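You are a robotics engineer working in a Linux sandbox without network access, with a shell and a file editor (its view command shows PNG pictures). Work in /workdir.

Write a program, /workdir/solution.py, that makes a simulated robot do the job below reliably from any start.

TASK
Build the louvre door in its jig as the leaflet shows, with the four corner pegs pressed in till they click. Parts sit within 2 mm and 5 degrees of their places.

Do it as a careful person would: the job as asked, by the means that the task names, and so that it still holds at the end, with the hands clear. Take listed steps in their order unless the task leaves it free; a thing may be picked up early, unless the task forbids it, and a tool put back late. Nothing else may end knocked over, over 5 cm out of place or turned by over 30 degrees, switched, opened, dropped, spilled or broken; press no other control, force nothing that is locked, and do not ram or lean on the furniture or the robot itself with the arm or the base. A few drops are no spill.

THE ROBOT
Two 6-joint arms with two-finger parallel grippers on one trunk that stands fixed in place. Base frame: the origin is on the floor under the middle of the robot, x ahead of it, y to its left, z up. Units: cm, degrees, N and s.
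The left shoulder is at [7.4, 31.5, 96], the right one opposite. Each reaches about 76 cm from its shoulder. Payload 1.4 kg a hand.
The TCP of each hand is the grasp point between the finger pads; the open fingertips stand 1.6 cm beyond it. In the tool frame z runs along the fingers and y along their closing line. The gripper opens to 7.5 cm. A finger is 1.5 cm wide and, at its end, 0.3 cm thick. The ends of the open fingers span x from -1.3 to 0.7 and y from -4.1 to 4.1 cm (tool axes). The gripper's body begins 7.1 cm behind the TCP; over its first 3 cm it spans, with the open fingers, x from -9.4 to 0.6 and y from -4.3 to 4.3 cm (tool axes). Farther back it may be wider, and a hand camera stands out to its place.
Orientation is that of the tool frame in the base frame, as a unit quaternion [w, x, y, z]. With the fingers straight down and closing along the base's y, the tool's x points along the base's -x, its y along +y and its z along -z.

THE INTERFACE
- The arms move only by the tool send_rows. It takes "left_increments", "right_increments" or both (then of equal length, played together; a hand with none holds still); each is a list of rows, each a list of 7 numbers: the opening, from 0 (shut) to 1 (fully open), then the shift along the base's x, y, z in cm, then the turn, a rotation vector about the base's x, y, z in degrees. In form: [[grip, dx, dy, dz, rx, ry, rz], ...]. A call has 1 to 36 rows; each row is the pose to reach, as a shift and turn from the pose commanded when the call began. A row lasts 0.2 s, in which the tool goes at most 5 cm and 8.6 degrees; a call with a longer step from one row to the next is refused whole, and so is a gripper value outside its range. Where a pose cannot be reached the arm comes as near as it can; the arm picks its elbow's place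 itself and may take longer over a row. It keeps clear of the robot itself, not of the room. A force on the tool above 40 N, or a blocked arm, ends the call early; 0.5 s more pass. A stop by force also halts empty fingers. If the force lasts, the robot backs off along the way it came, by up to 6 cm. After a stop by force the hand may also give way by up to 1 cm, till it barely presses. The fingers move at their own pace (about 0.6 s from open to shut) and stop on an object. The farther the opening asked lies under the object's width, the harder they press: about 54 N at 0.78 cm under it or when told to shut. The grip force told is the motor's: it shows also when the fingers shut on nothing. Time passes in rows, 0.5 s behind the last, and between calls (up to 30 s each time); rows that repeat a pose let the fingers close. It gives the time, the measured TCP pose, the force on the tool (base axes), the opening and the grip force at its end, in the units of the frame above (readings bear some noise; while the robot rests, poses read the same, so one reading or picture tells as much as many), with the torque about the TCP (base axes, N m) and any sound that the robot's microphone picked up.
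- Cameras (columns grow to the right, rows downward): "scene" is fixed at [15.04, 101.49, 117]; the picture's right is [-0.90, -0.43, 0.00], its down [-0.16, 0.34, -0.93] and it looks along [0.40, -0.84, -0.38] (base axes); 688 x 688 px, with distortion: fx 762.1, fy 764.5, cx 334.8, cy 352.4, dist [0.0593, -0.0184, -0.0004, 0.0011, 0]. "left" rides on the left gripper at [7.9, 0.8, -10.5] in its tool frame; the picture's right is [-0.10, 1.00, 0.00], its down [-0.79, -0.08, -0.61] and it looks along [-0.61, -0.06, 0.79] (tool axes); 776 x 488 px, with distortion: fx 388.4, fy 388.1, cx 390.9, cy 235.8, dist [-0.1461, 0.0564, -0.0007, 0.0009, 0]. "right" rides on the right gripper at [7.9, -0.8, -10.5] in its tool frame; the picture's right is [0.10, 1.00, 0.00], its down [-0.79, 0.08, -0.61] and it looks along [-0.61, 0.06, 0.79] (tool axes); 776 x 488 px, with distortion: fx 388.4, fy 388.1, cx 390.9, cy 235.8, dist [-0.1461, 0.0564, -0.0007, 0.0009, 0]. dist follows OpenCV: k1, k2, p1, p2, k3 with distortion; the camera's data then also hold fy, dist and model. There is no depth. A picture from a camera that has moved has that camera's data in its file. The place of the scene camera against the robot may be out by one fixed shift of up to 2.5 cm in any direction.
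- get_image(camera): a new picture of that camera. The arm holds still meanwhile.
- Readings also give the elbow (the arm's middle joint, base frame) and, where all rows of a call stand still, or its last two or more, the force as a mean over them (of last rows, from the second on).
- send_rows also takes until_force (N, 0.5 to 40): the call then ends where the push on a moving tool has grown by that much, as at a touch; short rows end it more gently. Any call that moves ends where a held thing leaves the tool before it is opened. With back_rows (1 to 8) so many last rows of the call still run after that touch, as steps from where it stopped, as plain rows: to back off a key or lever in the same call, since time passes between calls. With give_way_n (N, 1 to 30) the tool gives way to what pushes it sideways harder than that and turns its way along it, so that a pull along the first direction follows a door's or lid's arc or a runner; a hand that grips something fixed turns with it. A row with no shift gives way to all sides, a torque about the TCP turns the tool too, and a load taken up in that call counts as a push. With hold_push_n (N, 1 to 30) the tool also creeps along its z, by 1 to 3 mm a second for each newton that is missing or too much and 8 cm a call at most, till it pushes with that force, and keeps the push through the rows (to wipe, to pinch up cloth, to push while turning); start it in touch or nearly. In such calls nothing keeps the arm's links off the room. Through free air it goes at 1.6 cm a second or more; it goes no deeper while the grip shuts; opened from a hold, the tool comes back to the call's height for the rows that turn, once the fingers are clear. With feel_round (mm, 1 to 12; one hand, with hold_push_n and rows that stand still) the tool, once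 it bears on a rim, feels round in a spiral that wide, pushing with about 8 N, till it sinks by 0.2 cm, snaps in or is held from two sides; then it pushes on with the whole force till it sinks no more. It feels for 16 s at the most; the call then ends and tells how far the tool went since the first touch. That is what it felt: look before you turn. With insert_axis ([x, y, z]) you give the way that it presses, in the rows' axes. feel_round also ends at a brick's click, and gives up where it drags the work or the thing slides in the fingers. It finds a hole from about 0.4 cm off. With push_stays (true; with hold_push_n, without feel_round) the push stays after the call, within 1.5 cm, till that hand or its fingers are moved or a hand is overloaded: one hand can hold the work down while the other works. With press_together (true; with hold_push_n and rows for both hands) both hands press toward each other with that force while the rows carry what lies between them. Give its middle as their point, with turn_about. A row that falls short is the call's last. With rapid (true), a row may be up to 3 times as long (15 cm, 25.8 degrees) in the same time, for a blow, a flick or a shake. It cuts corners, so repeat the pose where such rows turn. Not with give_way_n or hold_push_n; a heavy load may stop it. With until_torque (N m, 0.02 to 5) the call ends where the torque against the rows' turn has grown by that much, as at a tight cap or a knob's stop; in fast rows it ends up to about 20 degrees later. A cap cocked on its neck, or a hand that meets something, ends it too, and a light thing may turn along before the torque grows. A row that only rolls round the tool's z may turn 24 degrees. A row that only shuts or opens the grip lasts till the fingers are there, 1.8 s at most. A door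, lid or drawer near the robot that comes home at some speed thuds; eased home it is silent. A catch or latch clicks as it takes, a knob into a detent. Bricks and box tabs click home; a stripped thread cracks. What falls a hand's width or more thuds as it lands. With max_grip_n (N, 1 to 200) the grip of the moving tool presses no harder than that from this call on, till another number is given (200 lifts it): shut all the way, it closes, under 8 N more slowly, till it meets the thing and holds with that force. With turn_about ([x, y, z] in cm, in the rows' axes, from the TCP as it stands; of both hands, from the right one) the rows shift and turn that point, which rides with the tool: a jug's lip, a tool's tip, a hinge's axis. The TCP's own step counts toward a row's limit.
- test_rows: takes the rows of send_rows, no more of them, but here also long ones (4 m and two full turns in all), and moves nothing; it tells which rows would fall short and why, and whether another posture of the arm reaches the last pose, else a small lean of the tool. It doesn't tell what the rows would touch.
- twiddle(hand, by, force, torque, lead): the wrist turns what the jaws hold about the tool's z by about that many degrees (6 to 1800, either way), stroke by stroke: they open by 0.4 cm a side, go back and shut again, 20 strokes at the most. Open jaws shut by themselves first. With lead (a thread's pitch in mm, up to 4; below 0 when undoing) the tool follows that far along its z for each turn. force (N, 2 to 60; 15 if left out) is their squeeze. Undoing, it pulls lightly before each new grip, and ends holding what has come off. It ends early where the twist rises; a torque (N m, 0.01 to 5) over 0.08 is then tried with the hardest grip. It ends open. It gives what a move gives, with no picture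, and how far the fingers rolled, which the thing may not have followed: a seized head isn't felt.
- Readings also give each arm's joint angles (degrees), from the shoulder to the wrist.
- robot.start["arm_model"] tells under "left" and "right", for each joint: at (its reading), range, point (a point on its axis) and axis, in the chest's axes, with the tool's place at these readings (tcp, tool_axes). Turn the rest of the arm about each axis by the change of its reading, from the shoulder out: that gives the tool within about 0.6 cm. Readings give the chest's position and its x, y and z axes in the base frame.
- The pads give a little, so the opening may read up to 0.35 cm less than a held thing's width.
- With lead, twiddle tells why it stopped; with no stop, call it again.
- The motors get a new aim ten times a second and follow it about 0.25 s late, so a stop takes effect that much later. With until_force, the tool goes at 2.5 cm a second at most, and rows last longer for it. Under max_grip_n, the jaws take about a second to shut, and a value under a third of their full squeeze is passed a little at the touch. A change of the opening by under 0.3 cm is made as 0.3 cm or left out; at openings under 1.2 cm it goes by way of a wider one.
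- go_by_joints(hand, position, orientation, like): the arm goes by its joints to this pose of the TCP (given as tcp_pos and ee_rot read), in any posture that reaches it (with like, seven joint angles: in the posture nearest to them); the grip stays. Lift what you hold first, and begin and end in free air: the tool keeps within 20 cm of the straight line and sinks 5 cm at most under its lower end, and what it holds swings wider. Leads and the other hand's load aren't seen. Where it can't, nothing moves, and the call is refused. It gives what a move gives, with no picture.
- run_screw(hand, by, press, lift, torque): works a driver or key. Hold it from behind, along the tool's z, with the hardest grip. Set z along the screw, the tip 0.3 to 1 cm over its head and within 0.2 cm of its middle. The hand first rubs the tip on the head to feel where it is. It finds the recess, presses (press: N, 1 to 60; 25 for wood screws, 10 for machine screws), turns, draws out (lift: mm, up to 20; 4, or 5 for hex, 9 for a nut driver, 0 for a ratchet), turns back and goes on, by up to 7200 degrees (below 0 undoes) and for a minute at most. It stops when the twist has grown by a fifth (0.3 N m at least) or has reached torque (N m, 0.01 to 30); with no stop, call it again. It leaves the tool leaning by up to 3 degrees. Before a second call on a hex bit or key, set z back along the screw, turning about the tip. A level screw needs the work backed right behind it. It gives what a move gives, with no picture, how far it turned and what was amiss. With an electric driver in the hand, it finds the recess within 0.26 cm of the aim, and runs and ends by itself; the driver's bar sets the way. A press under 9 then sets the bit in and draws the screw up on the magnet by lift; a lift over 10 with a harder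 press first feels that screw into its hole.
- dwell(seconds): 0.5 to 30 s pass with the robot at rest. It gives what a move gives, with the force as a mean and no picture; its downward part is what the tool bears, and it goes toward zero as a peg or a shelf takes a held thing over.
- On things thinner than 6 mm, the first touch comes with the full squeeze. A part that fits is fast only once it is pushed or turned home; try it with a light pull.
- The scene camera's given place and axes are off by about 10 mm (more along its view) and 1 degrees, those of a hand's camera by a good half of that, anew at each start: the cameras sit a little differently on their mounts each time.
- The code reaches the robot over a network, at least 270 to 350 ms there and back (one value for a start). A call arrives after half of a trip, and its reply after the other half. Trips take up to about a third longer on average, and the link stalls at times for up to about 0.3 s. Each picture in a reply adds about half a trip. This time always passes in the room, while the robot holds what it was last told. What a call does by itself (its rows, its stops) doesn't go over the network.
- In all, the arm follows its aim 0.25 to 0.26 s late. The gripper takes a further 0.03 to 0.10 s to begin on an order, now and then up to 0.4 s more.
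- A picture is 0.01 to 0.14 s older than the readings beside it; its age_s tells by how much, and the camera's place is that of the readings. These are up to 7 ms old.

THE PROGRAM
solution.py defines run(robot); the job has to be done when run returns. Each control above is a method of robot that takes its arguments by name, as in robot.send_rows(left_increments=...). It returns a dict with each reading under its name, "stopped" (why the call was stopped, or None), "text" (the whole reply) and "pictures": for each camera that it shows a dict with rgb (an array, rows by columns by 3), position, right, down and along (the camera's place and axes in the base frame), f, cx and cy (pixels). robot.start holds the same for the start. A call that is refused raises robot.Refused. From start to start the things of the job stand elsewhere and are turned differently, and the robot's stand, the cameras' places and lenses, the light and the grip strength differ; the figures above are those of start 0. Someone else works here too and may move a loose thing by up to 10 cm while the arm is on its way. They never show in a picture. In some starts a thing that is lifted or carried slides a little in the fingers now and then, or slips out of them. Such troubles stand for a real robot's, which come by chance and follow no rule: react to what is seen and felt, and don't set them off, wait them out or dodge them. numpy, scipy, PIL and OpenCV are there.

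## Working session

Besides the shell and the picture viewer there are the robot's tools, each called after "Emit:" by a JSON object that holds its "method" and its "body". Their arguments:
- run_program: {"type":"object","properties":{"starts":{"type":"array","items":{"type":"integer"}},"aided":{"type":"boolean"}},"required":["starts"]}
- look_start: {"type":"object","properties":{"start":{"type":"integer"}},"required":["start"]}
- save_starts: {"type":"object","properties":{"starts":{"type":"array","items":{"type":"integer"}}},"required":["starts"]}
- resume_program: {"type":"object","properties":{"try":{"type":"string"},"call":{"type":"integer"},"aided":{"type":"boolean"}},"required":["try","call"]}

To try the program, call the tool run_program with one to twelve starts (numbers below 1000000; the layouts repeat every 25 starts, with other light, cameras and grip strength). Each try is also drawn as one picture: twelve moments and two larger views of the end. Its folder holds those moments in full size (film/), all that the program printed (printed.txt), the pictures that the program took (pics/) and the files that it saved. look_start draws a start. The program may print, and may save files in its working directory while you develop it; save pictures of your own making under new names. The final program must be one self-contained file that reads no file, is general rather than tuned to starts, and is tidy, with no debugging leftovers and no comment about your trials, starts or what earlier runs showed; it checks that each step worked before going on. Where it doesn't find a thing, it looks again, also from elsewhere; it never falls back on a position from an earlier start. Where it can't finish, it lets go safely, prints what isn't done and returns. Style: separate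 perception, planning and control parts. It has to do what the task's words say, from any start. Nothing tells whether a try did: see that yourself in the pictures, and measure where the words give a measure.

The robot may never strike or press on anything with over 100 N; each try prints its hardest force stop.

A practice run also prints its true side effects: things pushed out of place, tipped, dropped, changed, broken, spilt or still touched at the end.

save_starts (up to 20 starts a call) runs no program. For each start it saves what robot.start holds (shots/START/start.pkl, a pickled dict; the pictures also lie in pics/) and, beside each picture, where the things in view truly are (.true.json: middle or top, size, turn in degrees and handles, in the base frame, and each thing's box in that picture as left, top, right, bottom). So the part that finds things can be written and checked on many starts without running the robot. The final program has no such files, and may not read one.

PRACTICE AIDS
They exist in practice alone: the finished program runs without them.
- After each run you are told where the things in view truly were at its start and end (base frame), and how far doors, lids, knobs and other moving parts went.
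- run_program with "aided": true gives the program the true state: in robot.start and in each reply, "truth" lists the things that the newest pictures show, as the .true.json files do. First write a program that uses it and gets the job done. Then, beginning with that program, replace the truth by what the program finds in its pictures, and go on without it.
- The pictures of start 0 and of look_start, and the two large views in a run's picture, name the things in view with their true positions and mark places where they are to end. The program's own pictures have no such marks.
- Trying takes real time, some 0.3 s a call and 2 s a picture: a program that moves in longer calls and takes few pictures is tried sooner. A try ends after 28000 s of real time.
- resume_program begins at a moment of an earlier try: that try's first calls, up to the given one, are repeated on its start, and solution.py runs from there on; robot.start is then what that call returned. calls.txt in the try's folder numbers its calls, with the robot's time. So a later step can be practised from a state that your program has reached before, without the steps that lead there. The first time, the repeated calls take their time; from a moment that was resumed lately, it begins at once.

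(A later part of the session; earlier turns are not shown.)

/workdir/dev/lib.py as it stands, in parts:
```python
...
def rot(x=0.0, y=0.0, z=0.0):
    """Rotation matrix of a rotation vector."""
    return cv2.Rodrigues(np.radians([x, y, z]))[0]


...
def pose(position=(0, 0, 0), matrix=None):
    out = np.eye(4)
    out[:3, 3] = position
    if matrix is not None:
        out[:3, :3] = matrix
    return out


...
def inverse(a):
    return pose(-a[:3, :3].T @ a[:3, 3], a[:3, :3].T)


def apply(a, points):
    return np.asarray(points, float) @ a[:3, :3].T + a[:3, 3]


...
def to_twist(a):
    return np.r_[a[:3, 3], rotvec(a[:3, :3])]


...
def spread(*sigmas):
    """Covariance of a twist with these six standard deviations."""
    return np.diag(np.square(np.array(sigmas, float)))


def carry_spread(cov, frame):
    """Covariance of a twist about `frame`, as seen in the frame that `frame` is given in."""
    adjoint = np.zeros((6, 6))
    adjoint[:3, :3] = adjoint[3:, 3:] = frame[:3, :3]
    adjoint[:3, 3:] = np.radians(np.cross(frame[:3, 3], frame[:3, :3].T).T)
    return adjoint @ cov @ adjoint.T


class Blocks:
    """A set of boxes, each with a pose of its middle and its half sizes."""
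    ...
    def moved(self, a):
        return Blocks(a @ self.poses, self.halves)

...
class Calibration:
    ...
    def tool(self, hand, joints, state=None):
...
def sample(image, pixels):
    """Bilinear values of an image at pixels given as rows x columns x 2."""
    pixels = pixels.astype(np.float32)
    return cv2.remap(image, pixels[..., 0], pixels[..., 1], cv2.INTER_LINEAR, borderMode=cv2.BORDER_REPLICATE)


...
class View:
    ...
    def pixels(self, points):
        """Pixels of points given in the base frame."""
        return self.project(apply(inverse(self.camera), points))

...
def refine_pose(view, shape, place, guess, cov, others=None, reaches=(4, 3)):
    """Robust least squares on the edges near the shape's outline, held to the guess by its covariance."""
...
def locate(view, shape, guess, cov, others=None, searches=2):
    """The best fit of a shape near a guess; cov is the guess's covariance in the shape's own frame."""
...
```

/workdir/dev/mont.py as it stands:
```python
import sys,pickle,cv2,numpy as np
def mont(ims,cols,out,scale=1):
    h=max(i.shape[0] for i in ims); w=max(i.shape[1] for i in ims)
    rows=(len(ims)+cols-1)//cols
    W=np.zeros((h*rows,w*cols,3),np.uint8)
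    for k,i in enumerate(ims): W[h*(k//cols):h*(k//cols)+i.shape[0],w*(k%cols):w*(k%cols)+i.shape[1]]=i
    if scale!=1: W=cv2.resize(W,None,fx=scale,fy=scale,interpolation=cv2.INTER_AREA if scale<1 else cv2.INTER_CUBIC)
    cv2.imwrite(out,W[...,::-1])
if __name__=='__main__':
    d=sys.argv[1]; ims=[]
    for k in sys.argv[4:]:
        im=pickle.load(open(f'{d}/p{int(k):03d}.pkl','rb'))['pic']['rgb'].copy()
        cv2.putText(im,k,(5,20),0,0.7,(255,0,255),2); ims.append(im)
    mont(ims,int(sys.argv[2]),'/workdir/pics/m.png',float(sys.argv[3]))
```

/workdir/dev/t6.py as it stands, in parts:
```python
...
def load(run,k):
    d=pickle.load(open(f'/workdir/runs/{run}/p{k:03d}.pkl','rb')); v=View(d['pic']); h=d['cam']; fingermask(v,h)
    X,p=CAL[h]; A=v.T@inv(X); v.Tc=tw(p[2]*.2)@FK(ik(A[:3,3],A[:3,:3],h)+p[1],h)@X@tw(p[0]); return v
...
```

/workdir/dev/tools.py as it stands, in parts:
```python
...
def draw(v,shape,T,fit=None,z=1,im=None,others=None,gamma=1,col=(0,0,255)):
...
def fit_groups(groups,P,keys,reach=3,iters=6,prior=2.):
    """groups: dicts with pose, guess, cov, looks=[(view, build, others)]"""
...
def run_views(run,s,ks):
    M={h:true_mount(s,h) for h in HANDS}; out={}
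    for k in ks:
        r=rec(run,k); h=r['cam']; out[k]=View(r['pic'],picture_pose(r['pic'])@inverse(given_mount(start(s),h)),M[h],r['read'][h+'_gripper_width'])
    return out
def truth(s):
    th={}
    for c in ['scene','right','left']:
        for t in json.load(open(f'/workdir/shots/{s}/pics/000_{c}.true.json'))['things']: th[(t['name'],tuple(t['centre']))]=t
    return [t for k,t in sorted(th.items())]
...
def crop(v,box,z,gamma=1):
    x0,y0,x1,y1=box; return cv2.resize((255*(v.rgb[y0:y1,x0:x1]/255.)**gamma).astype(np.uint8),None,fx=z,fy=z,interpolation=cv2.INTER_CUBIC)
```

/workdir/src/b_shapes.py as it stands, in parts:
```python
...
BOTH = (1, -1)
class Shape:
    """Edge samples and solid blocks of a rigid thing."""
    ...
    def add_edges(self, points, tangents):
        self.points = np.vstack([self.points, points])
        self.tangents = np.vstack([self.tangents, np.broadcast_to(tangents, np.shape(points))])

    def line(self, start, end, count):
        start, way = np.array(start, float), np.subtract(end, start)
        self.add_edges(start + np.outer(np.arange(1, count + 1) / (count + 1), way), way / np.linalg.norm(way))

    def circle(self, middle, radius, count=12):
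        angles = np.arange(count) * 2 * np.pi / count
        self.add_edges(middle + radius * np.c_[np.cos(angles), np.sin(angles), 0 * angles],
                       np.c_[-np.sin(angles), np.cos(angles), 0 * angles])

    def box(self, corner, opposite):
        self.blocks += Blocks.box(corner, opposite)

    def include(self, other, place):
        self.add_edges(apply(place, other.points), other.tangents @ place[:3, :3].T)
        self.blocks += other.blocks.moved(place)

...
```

View /workdir/pics/m.png

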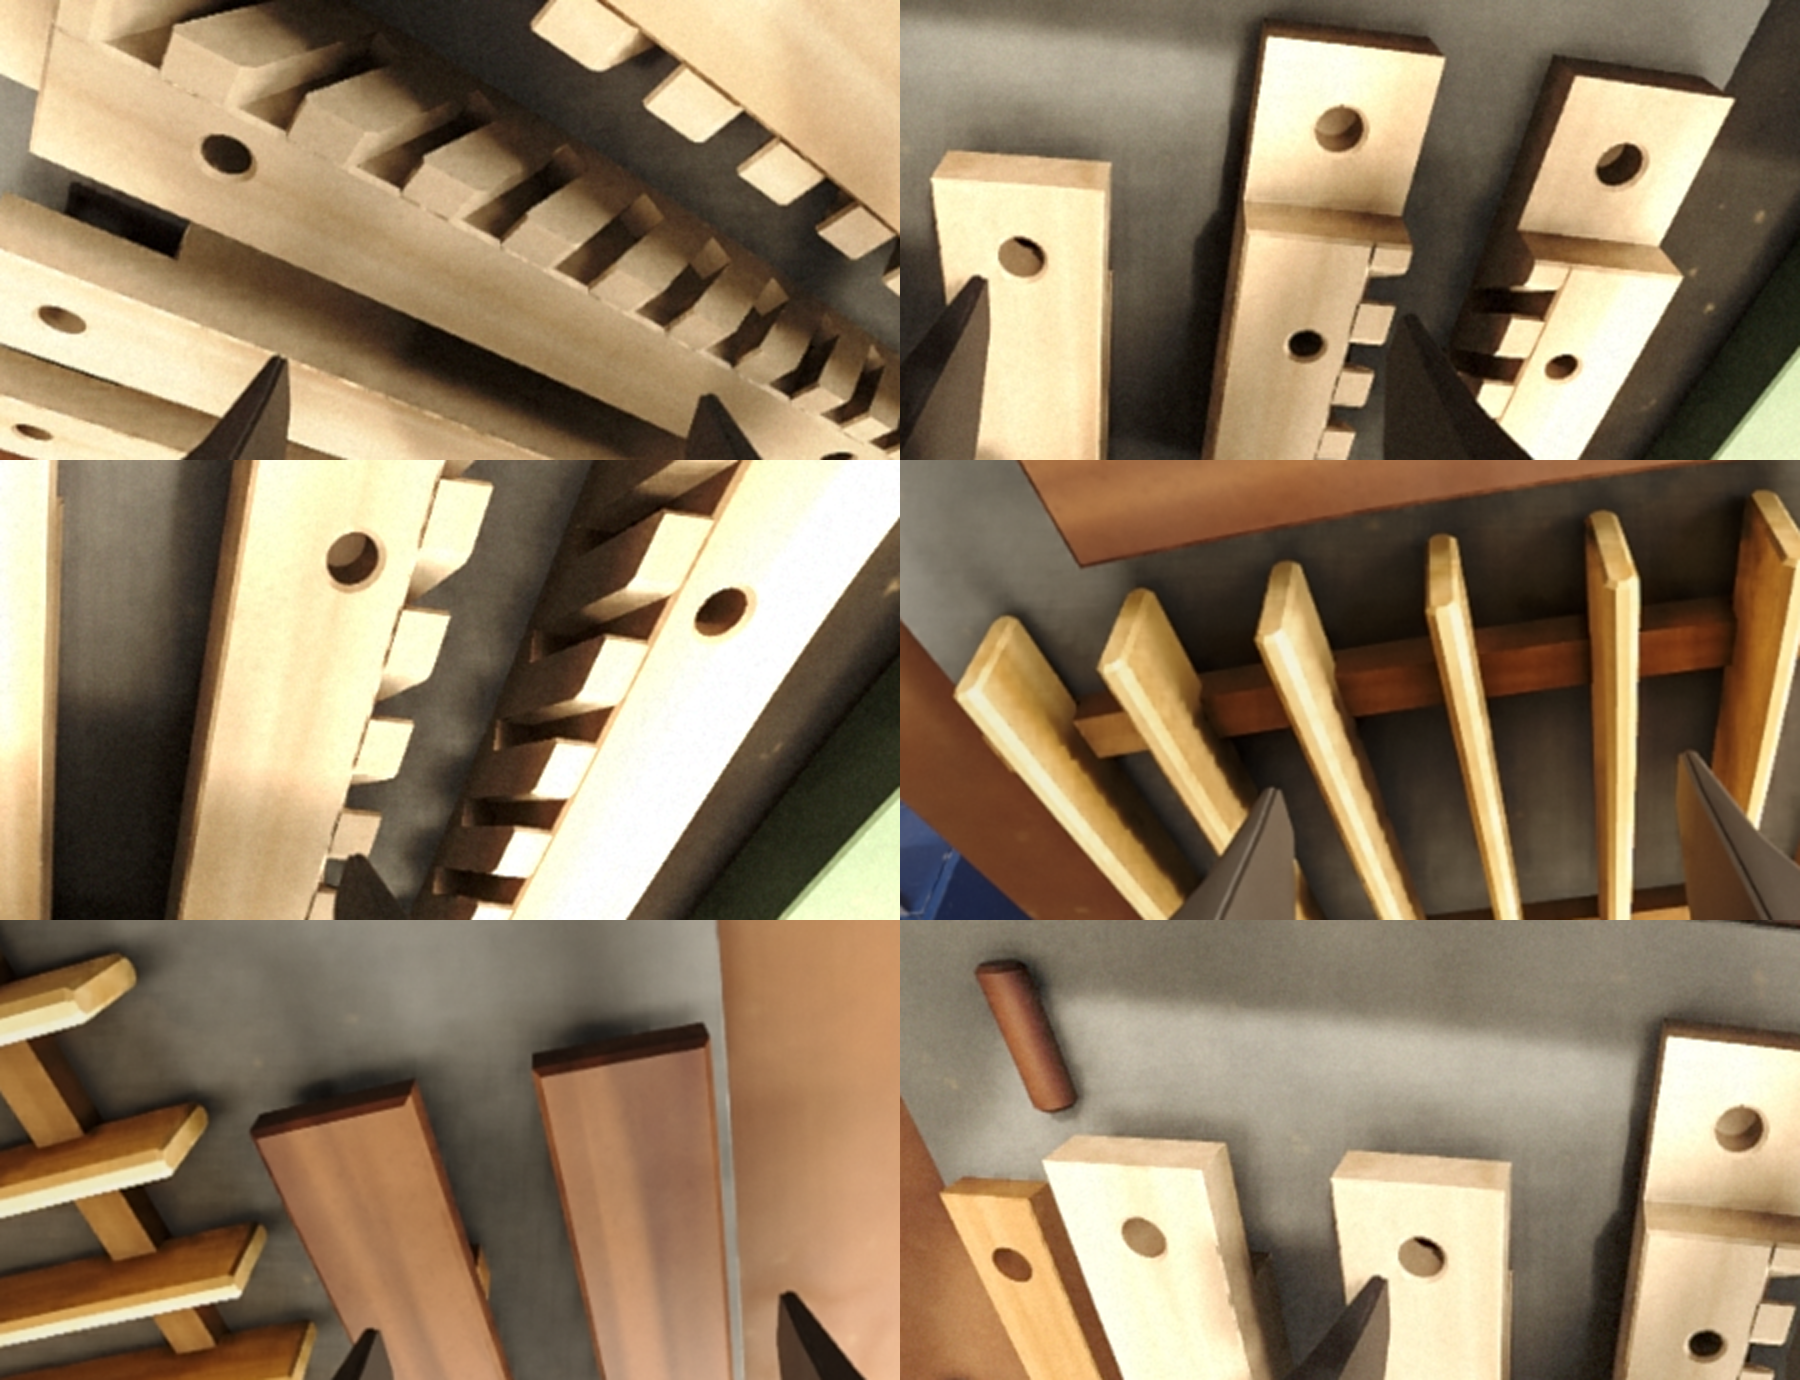

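```bash
cd /workdir/dev; cat > shp.py <<'E'
from tools import *
def stile(side,P):
    s=Shape(); L,W,H,sh=14.5,P['W'],1.4,P['sh']; back=P['back']; lap=P['lap']
    def at(x,y,z): return (x,side*y,z)
    s.box(at(-L,-W,-H),at(L,W,lap)); s.box(at(-sh,-W,lap),at(sh,W,H))
    s.line(at(-sh,W-P['bv'],H),at(sh,W-P['bv'],H),22)
    for y in (W,-W): s.line(at(-L,y,-H),at(L,y,-H),20)
    for e in BOTH:
        for y in (W,-W):
            s.line(at(e*sh,y,lap),at(e*P['L'],y,lap),5)
            for x,z in ((P['L'],-H),(sh,lap)): s.line(at(e*x,y,z),at(e*x,y,z+H),2)
        for x,z in ((P['L'],-H),(P['L'],lap),(sh,lap),(sh,H)): s.line(at(e*x,-W,z),at(e*x,W,z),6)
        s.circle(at(e*P['hx'],0,lap-P['hz']),P['hr'],10); s.circle(at(e*P['dx'],P['dy'],H-P['dz']),P['dr'],8)
    for k in range(10):
        x=P['x0']+(k-4.5)*P['pitch']
        for m in (P['m0'],P['m1']): s.line(at(x+m,-W,H),at(x+m,back,H),2)
        s.line(at(x+P['m0'],back,H),at(x+P['m1'],back,H),1)
        s.line(at(x+P['m1'],-W,H),at(x+2+P['m0'],-W,H),1)
        for w in BOTH: s.line(at(x+w*P['w']-.9*P['t'],-W,.9),at(x+w*P['w']+1.*P['t'],-W,-1.),3)
    return s
PS=dict(W=1.8,L=14.5,sh=10.88,back=-.95,lap=0,bv=.03,hx=12.7,hr=.5,hz=.05,dx=8.,dy=0.1,dr=.4,dz=.05,x0=0,pitch=2.,m0=-1.5,m1=-.4,w=.42,t=.7)
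def rail(P):
    s=Shape(); L,W,H,sh,lap=P['L'],P['W'],1.4,P['sh'],P['lap']
    s.box((-11.5,-1.8,0),(11.5,1.8,H)); s.box((-7.85,-1.8,-H),(7.85,1.8,0))
    for e in BOTH:
        s.line((-L,e*(W-P['bv']),H),(L,e*(W-P['bv']),H),26); s.line((-sh,e*W,-H),(sh,e*W,-H),14)
        for x,z in ((L,H),(L,lap),(sh,-H)): s.line((e*x,-W,z),(e*x,W,z),6)
        for y in (W,-W):
            s.line((e*sh,y,lap),(e*L,y,lap),4); s.line((e*sh,y,lap),(e*sh,y,-H),2); s.line((e*L,y,lap),(e*L,y,H),2)
        s.circle((e*P['hx'],0,H),P['hr'],12)
    return s
PR=dict(L=11.5,W=1.8,sh=7.87,lap=0,hx=9.7,hr=.5,bv=0.)
def slat(P):
    s=Shape(); L,T,H,c,d,e=P['L'],P['T'],P['H'],P['c'],P['d'],P['e']
    s.box((-L+e,-T,-H+d),(L-e,T,H-d)); s.box((-L+e,-T+c,-H),(L-e,T-c,H))
    for a in BOTH:
        for b in BOTH:
            s.line((-L,a*T,b*(H-d)),(L,a*T,b*(H-d)),20); s.line((-L,a*(T-c),b*H),(L,a*(T-c),b*H),20)
            s.line((a*(L-e),b*T,-H),(a*(L-e),b*T,H),4); s.line((a*L,-T,b*(H-P['f'])),(a*L,T,b*(H-P['f'])),3)
    return s
PL=dict(L=8.65,T=.3,H=1.3,c=.17,d=.17,e=.17,f=.17)
def strip(P):
    s=Shape(); L,W,top,u,b=P['L'],P['W'],.95,P['u'],P['b']
    s.box((-10.8,-1.7,.1),(10.8,1.7,top-.1))
    for e in BOTH:
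        s.line((-L,e*W,top-b),(L,e*W,top-b),24); s.line((-L,e*W,u),(L,e*W,u),24)
        for z in(top,u): s.line((e*L,-W,z),(e*L,W,z),7)
        s.circle((e*P['dx'],P['dy'],-.95),P['dr'],8)
    return s
PT=dict(L=10.8,W=1.7,u=.05,b=.08,dx=8.,dy=0,dr=.3)
class Peg(Shape):
    def __init__(s,P): super().__init__(); s.P=P
    def edges(s,eye):
        r,L,c=s.P['r'],s.P['L'],s.P['c']; out=Shape(); a=np.arctan2(eye[2],eye[1]); h=np.arccos(min(r/np.hypot(eye[1],eye[2]),1))
        for e in BOTH:
            y,z=r*np.cos(a+e*h),r*np.sin(a+e*h); out.line((-L,y,z),(L,y,z),9)
            t=a+np.linspace(-1,1,7)+(np.pi if e*eye[0]>L else 0)
            out.add_edges(np.c_[e*L+0*t,(r-c)*np.cos(t),(r-c)*np.sin(t)],np.c_[0*t,-np.sin(t),np.cos(t)])
        return out.points,out.tangents
PP=dict(r=.48,L=1.4,c=.08)
def jig(P):
    s=Shape(); L,W,h,bh=P['L'],P['W'],P['h'],P['bh']
    s.box([-L,-W,-h],[L,W,0]); s.box([-P['pl'],-P['pw'],0],[P['pl'],P['pw'],P['ph']])
    for e in BOTH:
        for z in(0,-h): s.line([-L,e*W,z],[L,e*W,z],24); s.line([e*L,-W,z],[e*L,W,z],20)
        z=P['ph']; s.line([-P['pl'],e*P['pw'],z],[P['pl'],e*P['pw'],z],14); s.line([e*P['pl'],-P['pw'],z],[e*P['pl'],P['pw'],z],10)
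        for t in BOTH:
            x0,y0,w=P['bx'],P['by'],P['bw']; x1,y1=x0+w,y0+w; xa=x0-P['lx']; ya=y0-P['ly']; c=P['ch']
            s.line([e*L,t*W,0],[e*L,t*W,-h],3)
            s.box([e*xa,t*y0,0],[e*x1,t*y1,bh-P['cz']]); s.box([e*x0,t*ya,0],[e*x1,t*y1,bh-P['cz']])
            s.box([e*xa,t*(y0+c),0],[e*x1,t*y1,bh]); s.box([e*(x0+c),t*ya,0],[e*x1,t*y1,bh])
            for z,c,tg in((0,0,4),(bh,P['ch'],5),(bh-P['cz'],0,6)):
                o=[(xa,y0+c),(x0+c,y0+c),(x0+c,ya),(x1,ya),(x1,y1),(xa,y1),(xa,y0+c)]
                for a,b,n in zip(o,o[1:],(6,6,2,8,8,2)[:2 if tg==6 else 6]): s.line([e*a[0],t*a[1],z],[e*b[0],t*b[1],z],n)
    return s
PJ=dict(L=16.1,W=13.3,h=2.75,pl=10.75,pw=7.75,ph=.25,bx=14.6,by=11.6,bw=1.2,lx=4.23,ly=4.23,ch=.25,cz=.25,bh=.85)
def centre_pose(t): return pose(t['centre'],rot(z=t['yaw']+(90 if t['size'][1]>t['size'][0] else 0)))
E
cat > t11.py <<'E'
from shp import *
V=run_views(4,20,range(22)); T=truth(20)
B={'left slotted stile':lambda P:stile(1,P),'right slotted stile':lambda P:stile(-1,P),'lapped rail':rail,'louvre slat':slat,'cover strip':strip}
PAR={'left slotted stile':PS,'right slotted stile':PS,'lapped rail':PR,'louvre slat':PL,'cover strip':PT}
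things=[(t['name'],centre_pose(t)) for t in T if t['name'] in B]
sl=[p for n,p in things if n=='louvre slat']
if len(sl)<10: things.append(('louvre slat',sl[-1]@inverse(sl[-2])@sl[-1]))
G=[];ims=[]
for ks,names in (((2,3,4,5,6,7,8,9,10),('left slotted stile','right slotted stile','lapped rail')),((13,16,17,18,19),('louvre slat','cover strip'))):
    mine=[(n,p) for n,p in things if n in names]; mid=pose(np.mean([p[:3,3] for n,p in mine],0)); S=Shape()
    for n,p in mine: S.include(B[n](PAR[n]),inverse(mid)@p)
    for k in ks:
        v=V[k]; c=carry_spread(spread(.6,.6,.6,3,3,3),inverse(mid)@v.tool)
        f=locate(v,S,mid,c,searches=6); v.tool=mid@inverse(f.pose)@v.tool; print(k,round(f.share,2),f.count,to_twist(inverse(mid)@f.pose))
        im=None
        for n,p in mine:
            oth=sum([B[m](PAR[m]).blocks.moved(q) for m,q in mine if q is not p],Blocks()); c=spread(.15,.15,.15,.3,.3,.5)
            g=refine_pose(v,B[n](PAR[n]),p,p,c,oth)
            if g.count>40: G.append(dict(pose=g.pose,guess=p,cov=c,looks=[(v,B[n],oth)],n=n,k=k))
pickle.dump({k:v.tool for k,v in V.items()},open('v4.pkl','wb'))
for names,P,fix in ((('left slotted stile','right slotted stile'),PS,['pitch']),(('lapped rail',),PR,['hx']),(('louvre slat',),PL,['H']),(('cover strip',),PT,['L','dx','dy','dr'])):
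    g=[x for x in G if x['n'] in names]
    fit_groups(g,P,[k for k in P if k not in fix],4,4); fit_groups(g,P,[k for k in P if k not in fix],2,4)
for k in (5,7,17,18):
    im=None
    for x in G:
        if x['k']==k: im=draw(V[k],B[x['n']](PAR[x['n']]),x['pose'],z=2,im=im,others=x['looks'][0][2])
    ims.append(im[:600,250:1200] if im is not None else np.zeros((9,9,3),np.uint8))
mont(ims,2,'/workdir/pics/m.png')
E
time python3 t11.py
```

```text
2 0.77 382 [-0.36  0.47 -0.17  0.83  0.31 -1.46]
3 0.78 276 [-0.17  0.38 -0.15  1.12  0.23 -1.25]
4 0.8 304 [-0.11  0.4  -0.09  1.25  0.05 -0.99]
5 0.77 249 [ 0.03  0.31 -0.2   1.29  0.07 -1.29]
6 0.85 314 [ 0.04  0.14 -0.11  0.96  0.03 -1.18]
7 0.69 236 [-0.04  0.27 -0.13  1.06  0.5  -0.71]
8 0.76 319 [ 0.01  0.55 -0.16  1.99 -0.35 -0.99]
9 0.75 232 [ 0.32  0.04  0.01  1.01 -0.4  -1.26]
10 0.81 152 [ 0.48 -0.18 -0.03  0.44 -0.47 -1.08]
13 0.83 430 [-1.85  0.9  -0.91 -1.45  1.42  5.17]
16 0.84 752 [-0.1   0.34 -0.2  -1.78  0.54  5.13]
17 0.76 728 [-0.38  0.76 -0.21 -1.08  1.82  5.08]
18 0.79 610 [ 1.24  0.52  0.22 -1.7   0.38  5.03]
19 0.67 820 [ 1.3   0.17  0.32 -1.73  0.43  5.06]
W=1.814(0.00) L=14.529(0.02) sh=10.871(0.01) back=-0.988(0.01) lap=0.010(0.01) bv=0.024(0.01) hx=12.700(0.71) hr=0.500(0.71) hz=0.050(0.71) dx=8.000(0.71) dy=0.100(0.71) dr=0.400(0.71) dz=0.050(0.71) x0=0.140(0.01) m0=-1.522(0.01) m1=-0.530(0.01) w=0.386(0.00) t=0.718(0.01) share 0.79 rms 0.45
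W=1.816(0.00) L=14.536(0.02) sh=10.874(0.01) back=-0.990(0.01) lap=0.014(0.01) bv=0.017(0.01) hx=12.700(0.71) hr=0.500(0.71) hz=0.050(0.71) dx=8.000(0.71) dy=0.100(0.71) dr=0.400(0.71) dz=0.050(0.71) x0=0.146(0.01) m0=-1.541(0.01) m1=-0.537(0.01) w=0.387(0.01) t=0.717(0.02) share 0.78 rms 0.46
L=11.509(0.01) W=1.768(0.01) sh=7.902(0.02) lap=-0.000(0.02) hr=0.501(0.01) bv=-0.042(0.01) share 0.93 rms 0.36
L=11.516(0.01) W=1.771(0.01) sh=7.924(0.02) lap=0.017(0.02) hr=0.501(0.01) bv=-0.039(0.01) share 0.93 rms 0.36
L=8.629(0.02) T=0.315(0.00) c=0.156(0.00) d=0.196(0.00) e=0.104(0.01) f=0.132(0.01) share 0.79 rms 0.36
L=8.636(0.02) T=0.315(0.00) c=0.161(0.00) d=0.196(0.00) e=0.103(0.01) f=0.128(0.02) share 0.8 rms 0.37
W=1.665(0.01) u=0.411(0.03) b=0.063(0.13) share 0.94 rms 0.34
W=1.663(0.01) u=0.403(0.03) b=0.106(0.13) share 0.96 rms 0.33
real	0m11.264s
user	0m11.089s
sys	0m0.379s
```

View /workdir/pics/m.png

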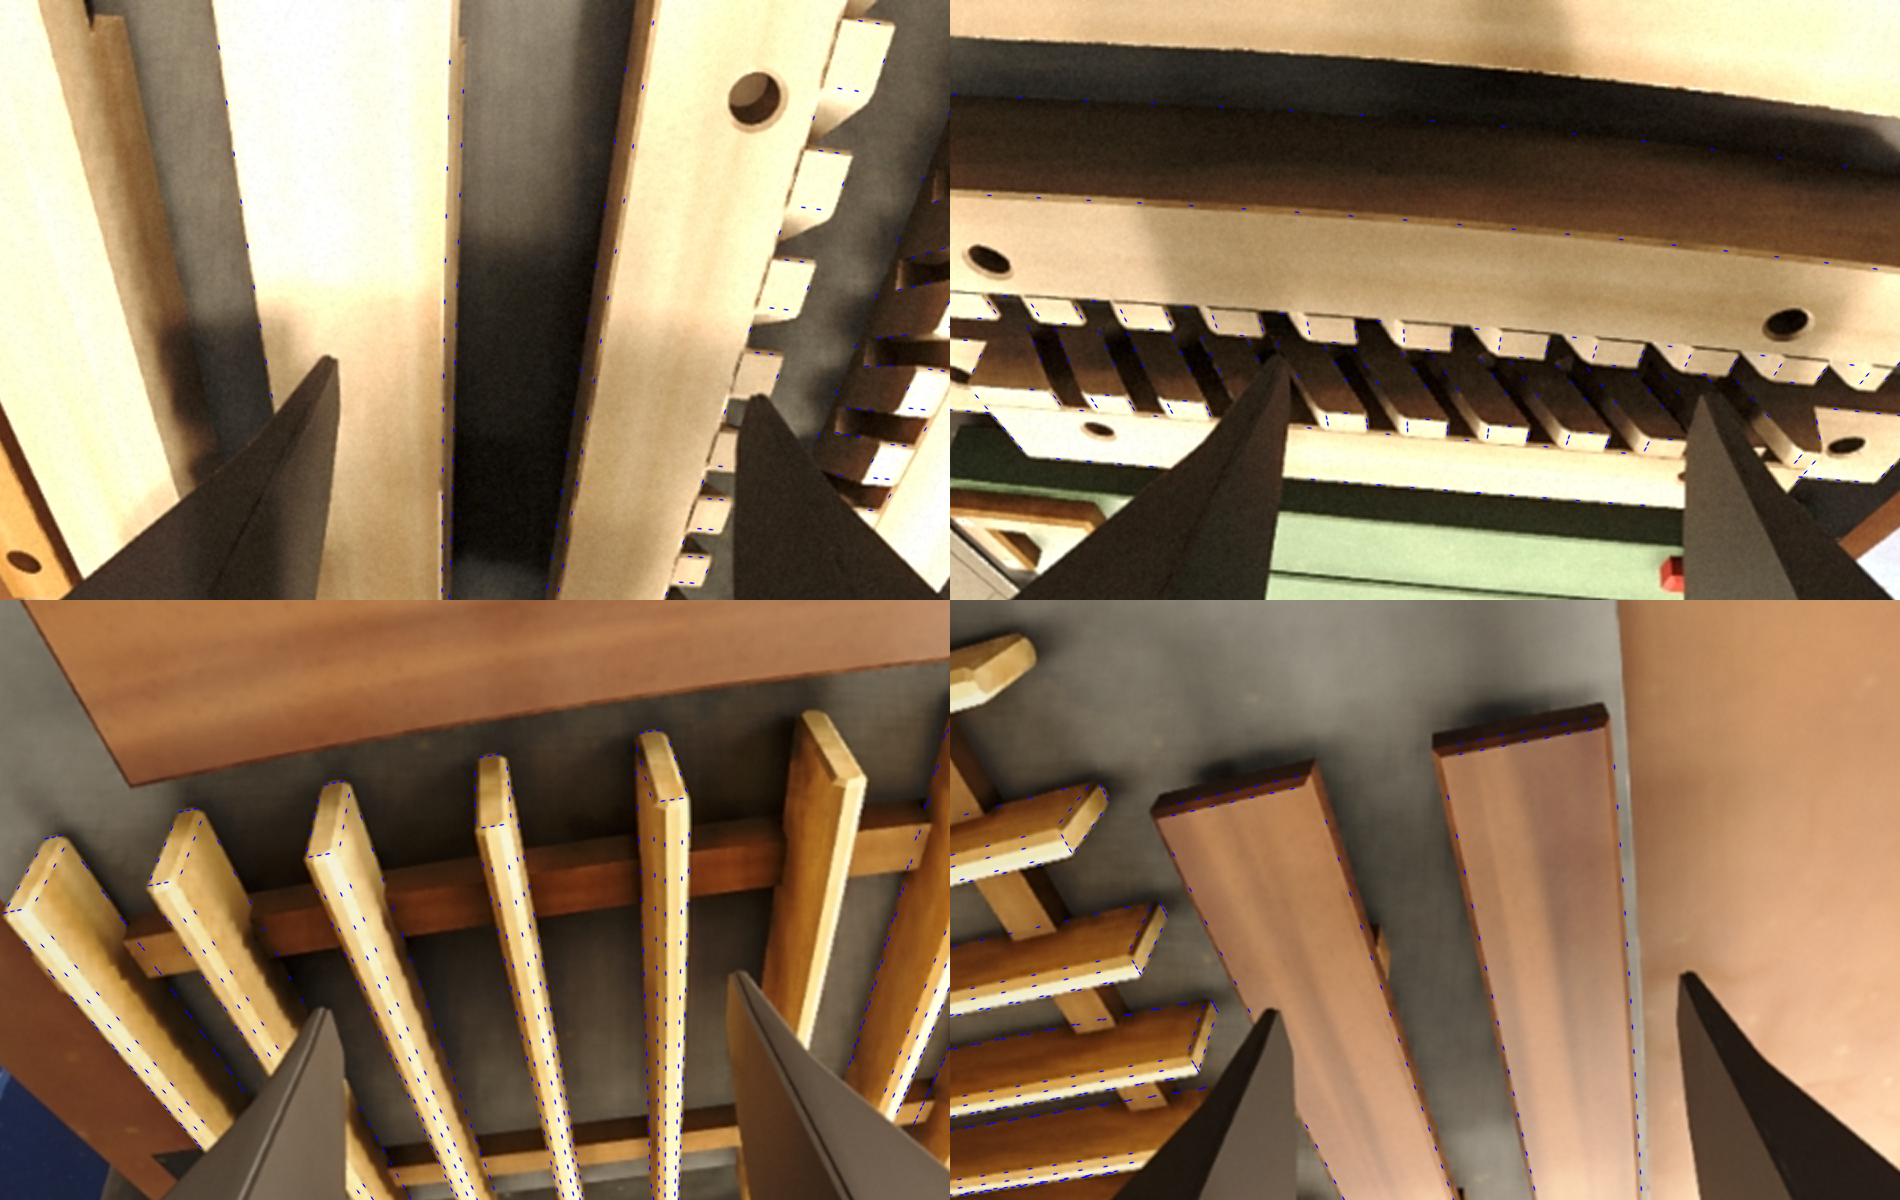

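```bash
cd /workdir/dev; sed -i 's/^PS=.*/PS=dict(W=1.8,L=14.5,sh=10.87,back=-.99,lap=0,bv=.02,hx=12.7,hr=.5,hz=0,dx=8.,dy=0.1,dr=.45,dz=0,x0=0.14,pitch=2.,m0=-1.5,m1=-.4,w=.39,t=.71)/; s/s.box((-10.8,-1.7,.1),(10.8,1.7,top-.1))/s.box((-10.8,-1.65,u),(10.8,1.65,top-.1))/; s/^PT=.*/PT=dict(L=10.8,W=1.7,u=.35,b=.08,dx=8.,dy=0,dr=.3)/' shp.py
cat >> t11.py <<'E'
ims=[]
def rect(v,T,fn,us,vs):
    U,W=np.meshgrid(us,vs); im=sample(v.rgb,v.pixels(apply(T,np.stack(fn(U,W),-1)))); im=(255*(im/255.)**.7).astype(np.uint8)
    for u in np.arange(np.ceil(us[0]),us[-1]):
        c=int(np.argmin(abs(us-u))); im[::6,c]=(0,0,255); cv2.putText(im,str(int(u)),(c,12),0,.4,(0,0,255))
    for u in (-1.4,-1,0,1,1.4,1.8,-1.8):
        if min(vs)<=u<=max(vs): im[int(np.argmin(abs(vs-u))),::6]=(255,0,0)
    return im
for x in G:
    side={'left slotted stile':1,'right slotted stile':-1}.get(x['n'])
    if (x['k'],side) in((8,-1),(7,1)): ims.append(rect(V[x['k']],x['pose'],lambda U,W:(U,0*U-side*1.8,W),np.arange(-11.5,11.5,.0125),np.arange(1.7,-1.7,-.0125)))
    if (x['k'],side) in((5,-1),(8,-1),(7,-1)): ims.append(rect(V[x['k']],x['pose'],lambda U,W:(U,side*W,0*U+1.4),np.arange(-11.5,11.5,.0125),np.arange(1,-2.2,-.0125)))
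mont(ims,1,'/workdir/pics/m.png')
E
python3 t11.py | tail -8
```

```text
W=1.804(0.00) L=14.520(0.01) sh=10.877(0.01) back=-0.988(0.01) lap=0.030(0.01) bv=-0.013(0.01) hx=12.695(0.71) hr=0.500(0.71) hz=0.077(0.71) dx=8.005(0.71) dy=0.016(0.71) dr=0.400(0.71) dz=0.031(0.71) x0=0.173(0.01) m0=-1.518(0.01) m1=-0.533(0.01) w=0.388(0.00) t=0.716(0.01) share 0.79 rms 0.43
W=1.806(0.00) L=14.527(0.02) sh=10.881(0.01) back=-0.986(0.01) lap=0.031(0.01) bv=-0.017(0.01) hx=12.695(0.71) hr=0.500(0.71) hz=0.077(0.71) dx=8.005(0.71) dy=0.016(0.71) dr=0.400(0.71) dz=0.031(0.71) x0=0.178(0.01) m0=-1.539(0.01) m1=-0.541(0.01) w=0.387(0.01) t=0.712(0.02) share 0.79 rms 0.43
L=11.508(0.01) W=1.767(0.01) sh=7.899(0.02) lap=-0.004(0.02) hr=0.501(0.01) bv=-0.043(0.01) share 0.93 rms 0.35
L=11.513(0.01) W=1.770(0.01) sh=7.912(0.02) lap=0.011(0.02) hr=0.500(0.01) bv=-0.039(0.01) share 0.93 rms 0.35
L=8.620(0.02) T=0.315(0.00) c=0.156(0.00) d=0.196(0.00) e=0.105(0.01) f=0.130(0.01) share 0.79 rms 0.36
L=8.630(0.02) T=0.315(0.00) c=0.161(0.00) d=0.196(0.00) e=0.105(0.01) f=0.126(0.02) share 0.8 rms 0.37
W=1.645(0.01) u=0.406(0.03) b=-0.111(0.06) share 0.93 rms 0.4
W=1.632(0.01) u=0.393(0.03) b=-0.198(0.06) share 0.95 rms 0.39
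```

View /workdir/pics/m.png

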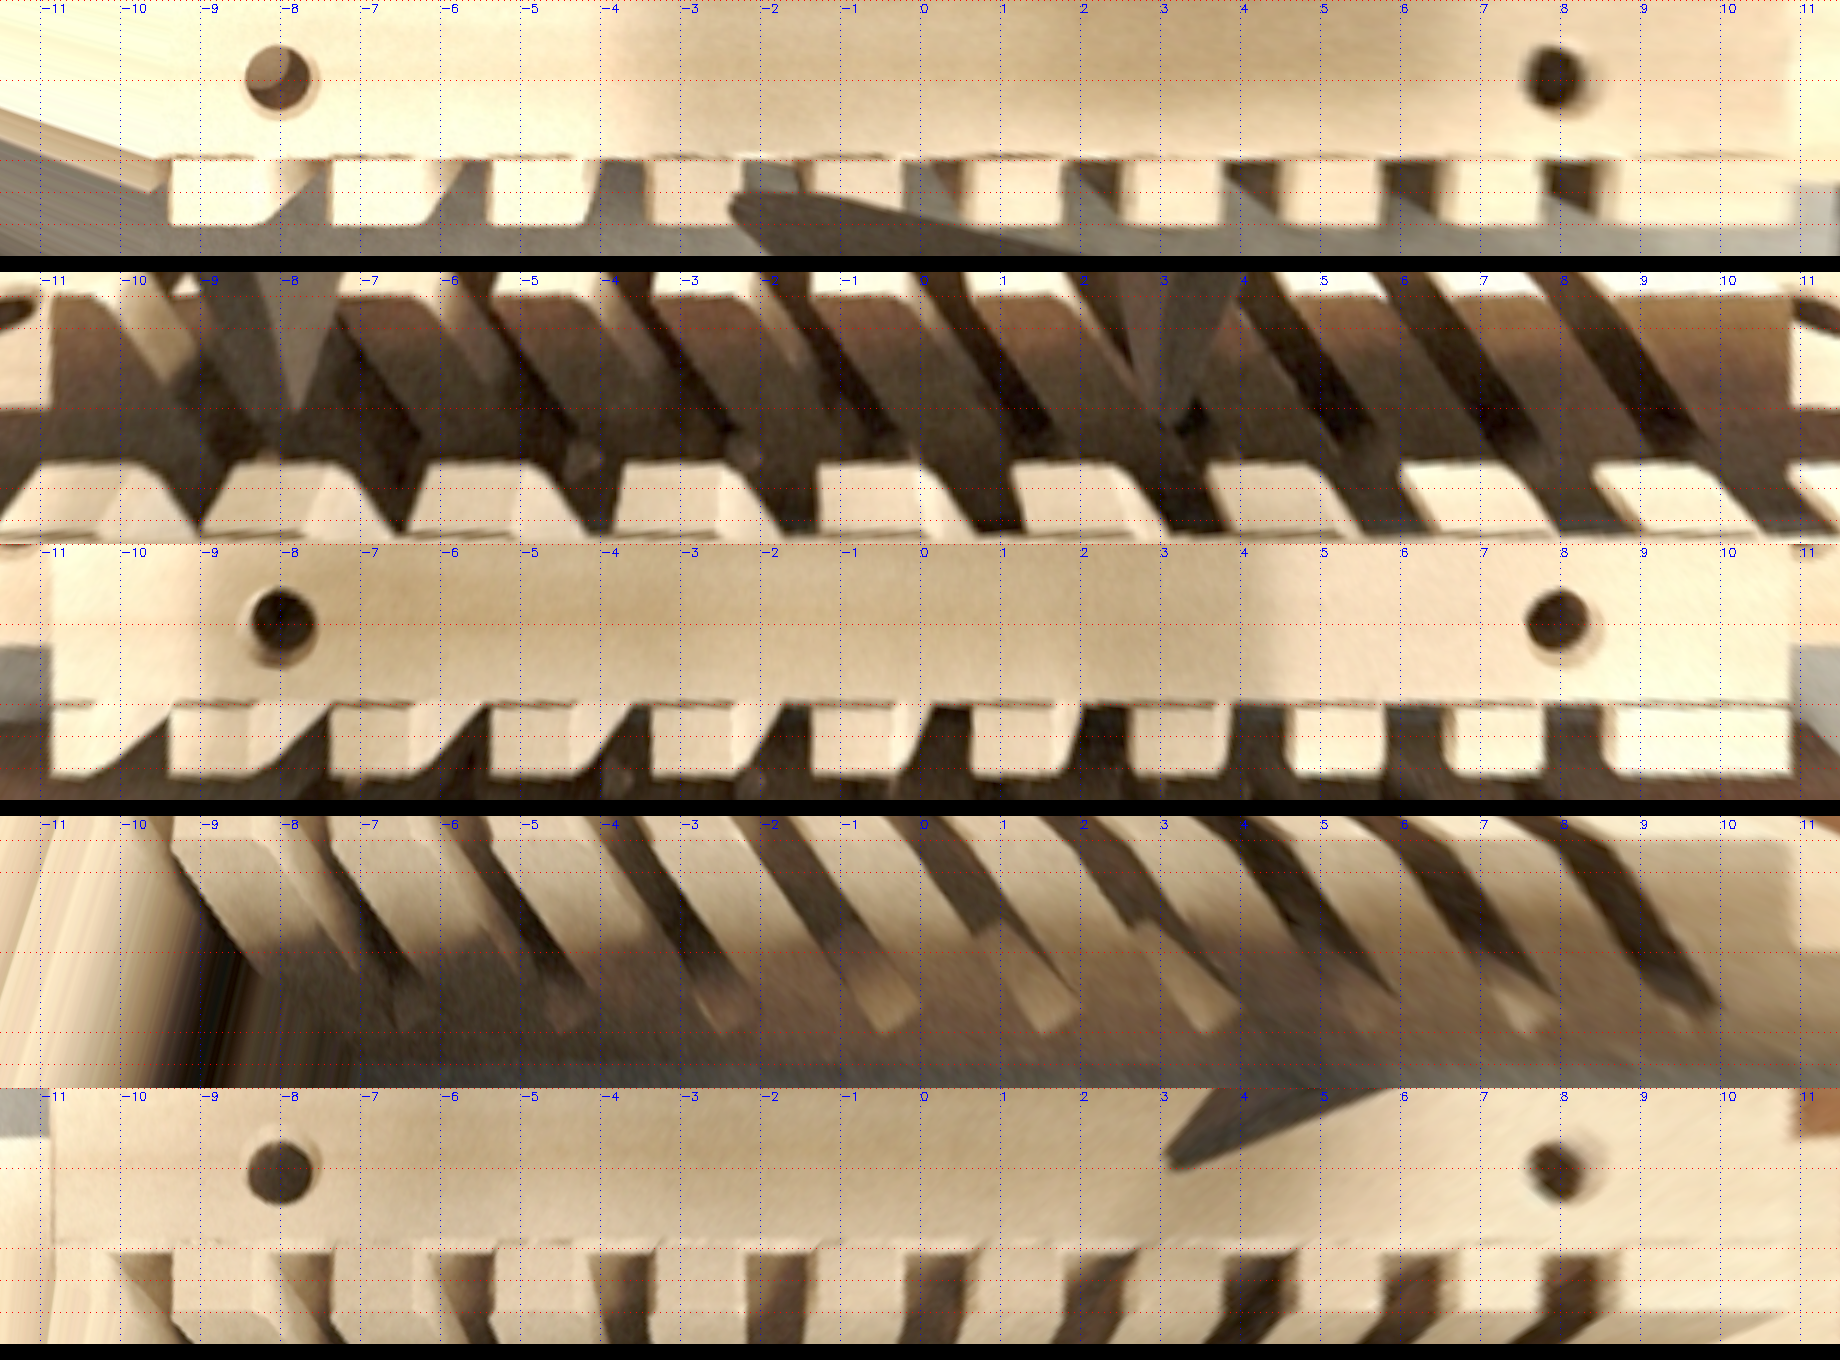

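```bash
cd /workdir/dev; python3 - <<'E'
from shp import *
V=run_views(6,9,range(11,22))
mont([crop(V[k],(0,0,776,400),.8,.8) for k in range(13,22)],3,'/workdir/pics/m.png')
E
```

```text
(no output)
```

View /workdir/pics/m.png

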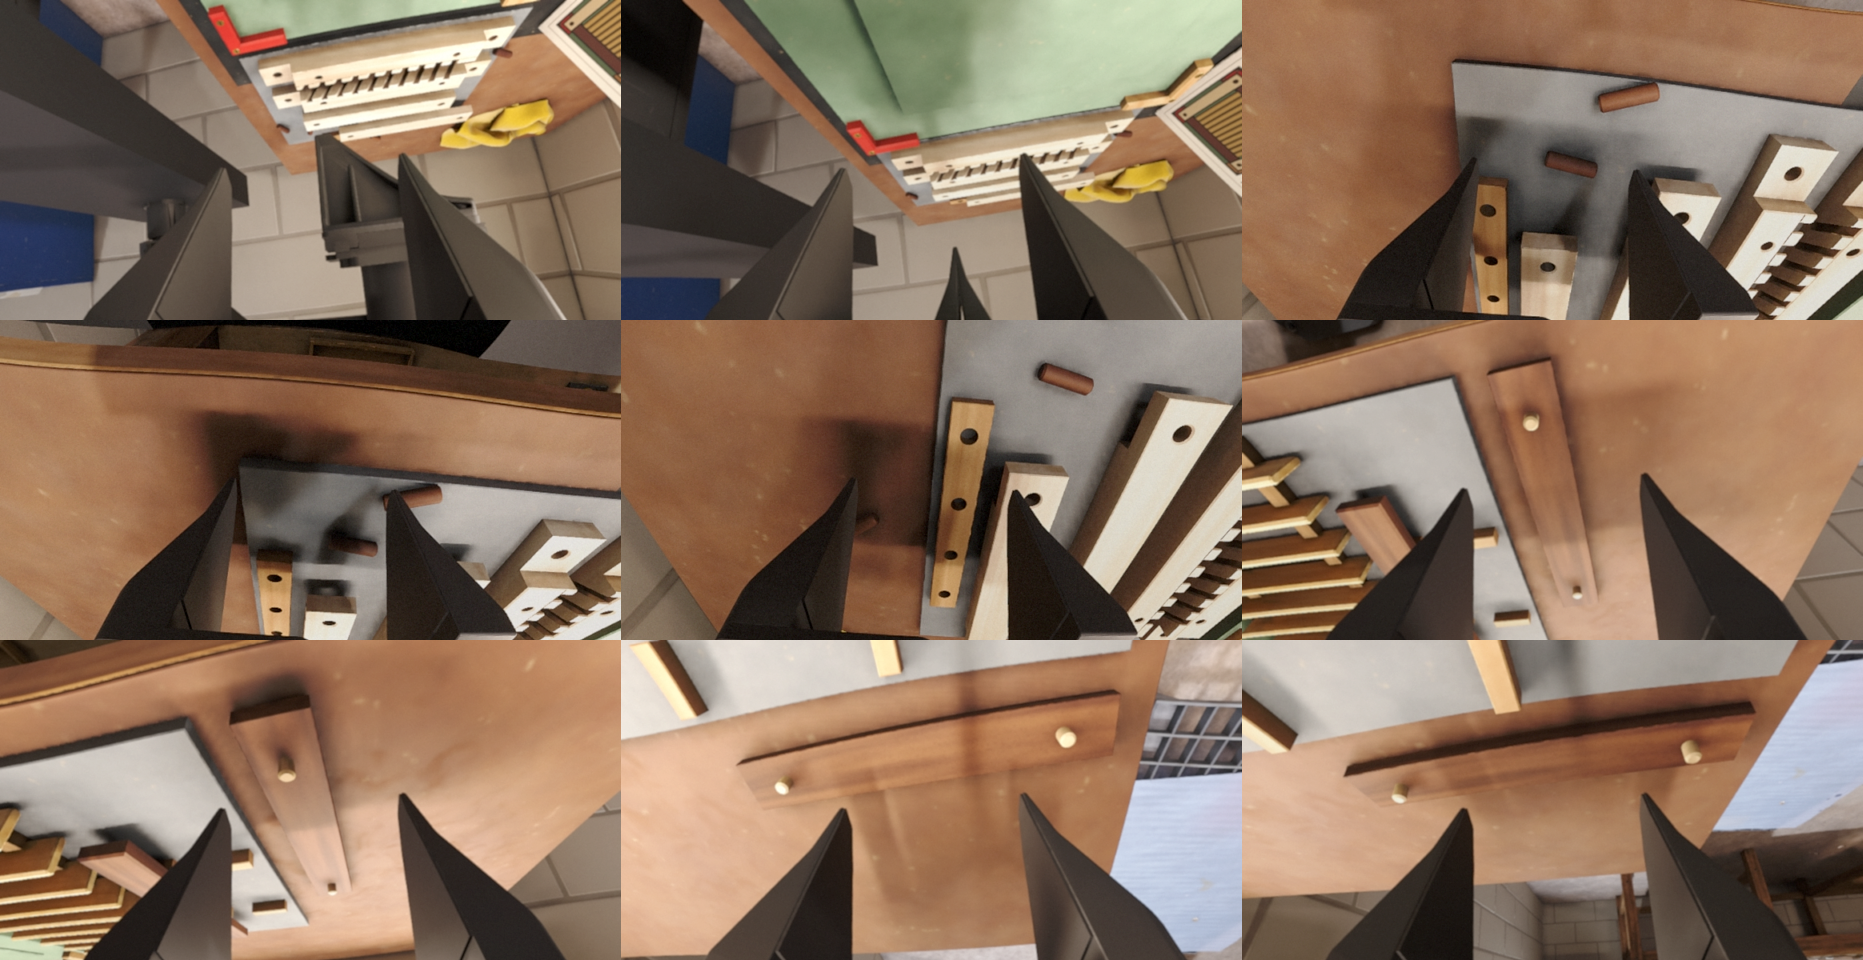

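```bash
cd /workdir/dev; cat > t12.py <<'E'
from shp import *
V=run_views(6,9,range(15,22)); G=[]
def strip2(P):
    s=strip(P)
    return s
T0=pose((34.8,53.9,74.95),rot(z=2)@rot(x=180)); ims=[]
for k in (18,19,20,21):
    v=V[k]; c=carry_spread(spread(.6,.6,.6,3,3,3),inverse(T0)@v.tool)+spread(.1,.1,.1,.3,.3,.5)
    f=locate(v,strip(PT),T0,c,searches=8); print(k,f.share,f.count,to_twist(inverse(T0)@f.pose)); G.append(dict(pose=f.pose,guess=T0,cov=c,looks=[(v,strip,None)]))
fit_groups(G,PT,['W','u','dx','dy','dr'],5); fit_groups(G,PT,['W','u','dx','dy','dr'],3)
for g in G: ims.append(draw(g['looks'][0][0],strip(PT),g['pose'],z=2)[:620,200:1400])
# pegs
def ground(v,px,z):
    import scipy.optimize as o
    return np.r_[o.least_squares(lambda p:v.pixels(np.array([[*p,z]]))[0]-px,v.tool[:2,3]).x,z]
V4=run_views(4,20,[4]);V4[4].tool=pickle.load(open('v4.pkl','rb'))[4]
G=[]
for v,a,b in ((V4[4],(98,22),(128,93)),(V[15],(447,127),(520,116)),(V[15],(382,198),(442,211)),(V[17],(525,65),(590,83))):
    A,B=ground(v,a,75.4),ground(v,b,75.4); print(np.linalg.norm(A-B)); d=B-A
    T0=pose((A+B)/2,rot(z=np.degrees(np.arctan2(d[1],d[0])))); c=spread(.3,.3,.03,.1,1,8)
    f=locate(v,Peg(PP),T0,c,searches=3); p=dict(PP); g=dict(pose=f.pose,guess=T0,cov=c,looks=[(v,Peg,None)]); fit_groups([g],p,['r','L'],5);fit_groups([g],p,['r','L'],3)
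    x,y=(2*v.pixels(T0[None,:3,3])[0]*2).astype(int); G.append(draw(v,Peg(p),g['pose'],z=4)[max(y-200,0):y+200,x-200:x+200])
ims.append(np.hstack([g[:380] for g in G[:3]]))
mont(ims,2,'/workdir/pics/m.png',.8)
V=run_views(5,20,range(0,83,2)); G=[]; T0=pose((37.5,9,76.75))
for k,v in V.items():
    c=carry_spread(spread(.6,.6,.6,3,3,3),inverse(T0)@v.tool); f=locate(v,jig(PJ),T0,c,searches=3); v._distances=None
    if f.share>.6: G.append(dict(pose=f.pose,guess=T0,cov=c,looks=[(v,jig,None)]))
print(len(G),len(V)); K=[k for k in PJ if k!='L']; fit_groups(G,PJ,K,4,4); fit_groups(G,PJ,K,2,4)
E
time python3 t12.py
```

```text
18 0.7981651376146789 87 [-0.15  0.29  0.28 -2.36 -2.27 -3.61]
19 0.7981651376146789 87 [-0.03  0.37  0.38 -5.61 -1.7  -3.53]
20 0.6372549019607843 65 [ 0.27  0.38 -0.25 -2.49 -1.35 -3.25]
21 0.5784313725490197 59 [ 0.01  0.05 -0.03 -0.22  0.53 -2.22]
W=1.670(0.01) u=0.039(0.02) dx=7.971(0.03) dy=-0.001(0.02) dr=0.348(0.01) share 0.77 rms 0.35
W=1.665(0.01) u=-0.019(0.02) dx=7.963(0.02) dy=0.027(0.02) dr=0.385(0.01) share 0.87 rms 0.35
3.057849139005089
r=0.510(0.01) L=1.424(0.01) share 0.97 rms 0.28
r=0.510(0.01) L=1.423(0.01) share 0.97 rms 0.29
3.0609744795220633
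r=0.509(0.01) L=1.464(0.01) share 0.97 rms 0.25
r=0.509(0.01) L=1.465(0.01) share 0.94 rms 0.23
2.9460568218555796
r=0.505(0.01) L=1.439(0.01) share 1.0 rms 0.14
r=0.505(0.01) L=1.439(0.01) share 1.0 rms 0.14
3.281559322100418
r=0.504(0.01) L=1.395(0.02) share 0.88 rms 0.27
r=0.505(0.01) L=1.406(0.02) share 0.88 rms 0.13
42 42
W=13.311(0.00) h=2.636(0.02) pl=10.772(0.01) pw=7.771(0.00) ph=0.236(0.01) bx=14.580(0.00) by=11.585(0.00) bw=1.209(0.00) lx=4.231(0.01) ly=4.230(0.01) ch=0.229(0.00) cz=0.160(0.01) bh=0.942(0.00) share 0.83 rms 0.38
W=13.312(0.01) h=2.630(0.02) pl=10.762(0.01) pw=7.751(0.01) ph=0.246(0.01) bx=14.584(0.00) by=11.584(0.01) bw=1.178(0.01) lx=4.219(0.01) ly=4.223(0.01) ch=0.214(0.00) cz=0.192(0.01) bh=0.975(0.01) share 0.83 rms 0.36
real	0m26.477s
user	0m24.519s
sys	0m0.826s
```

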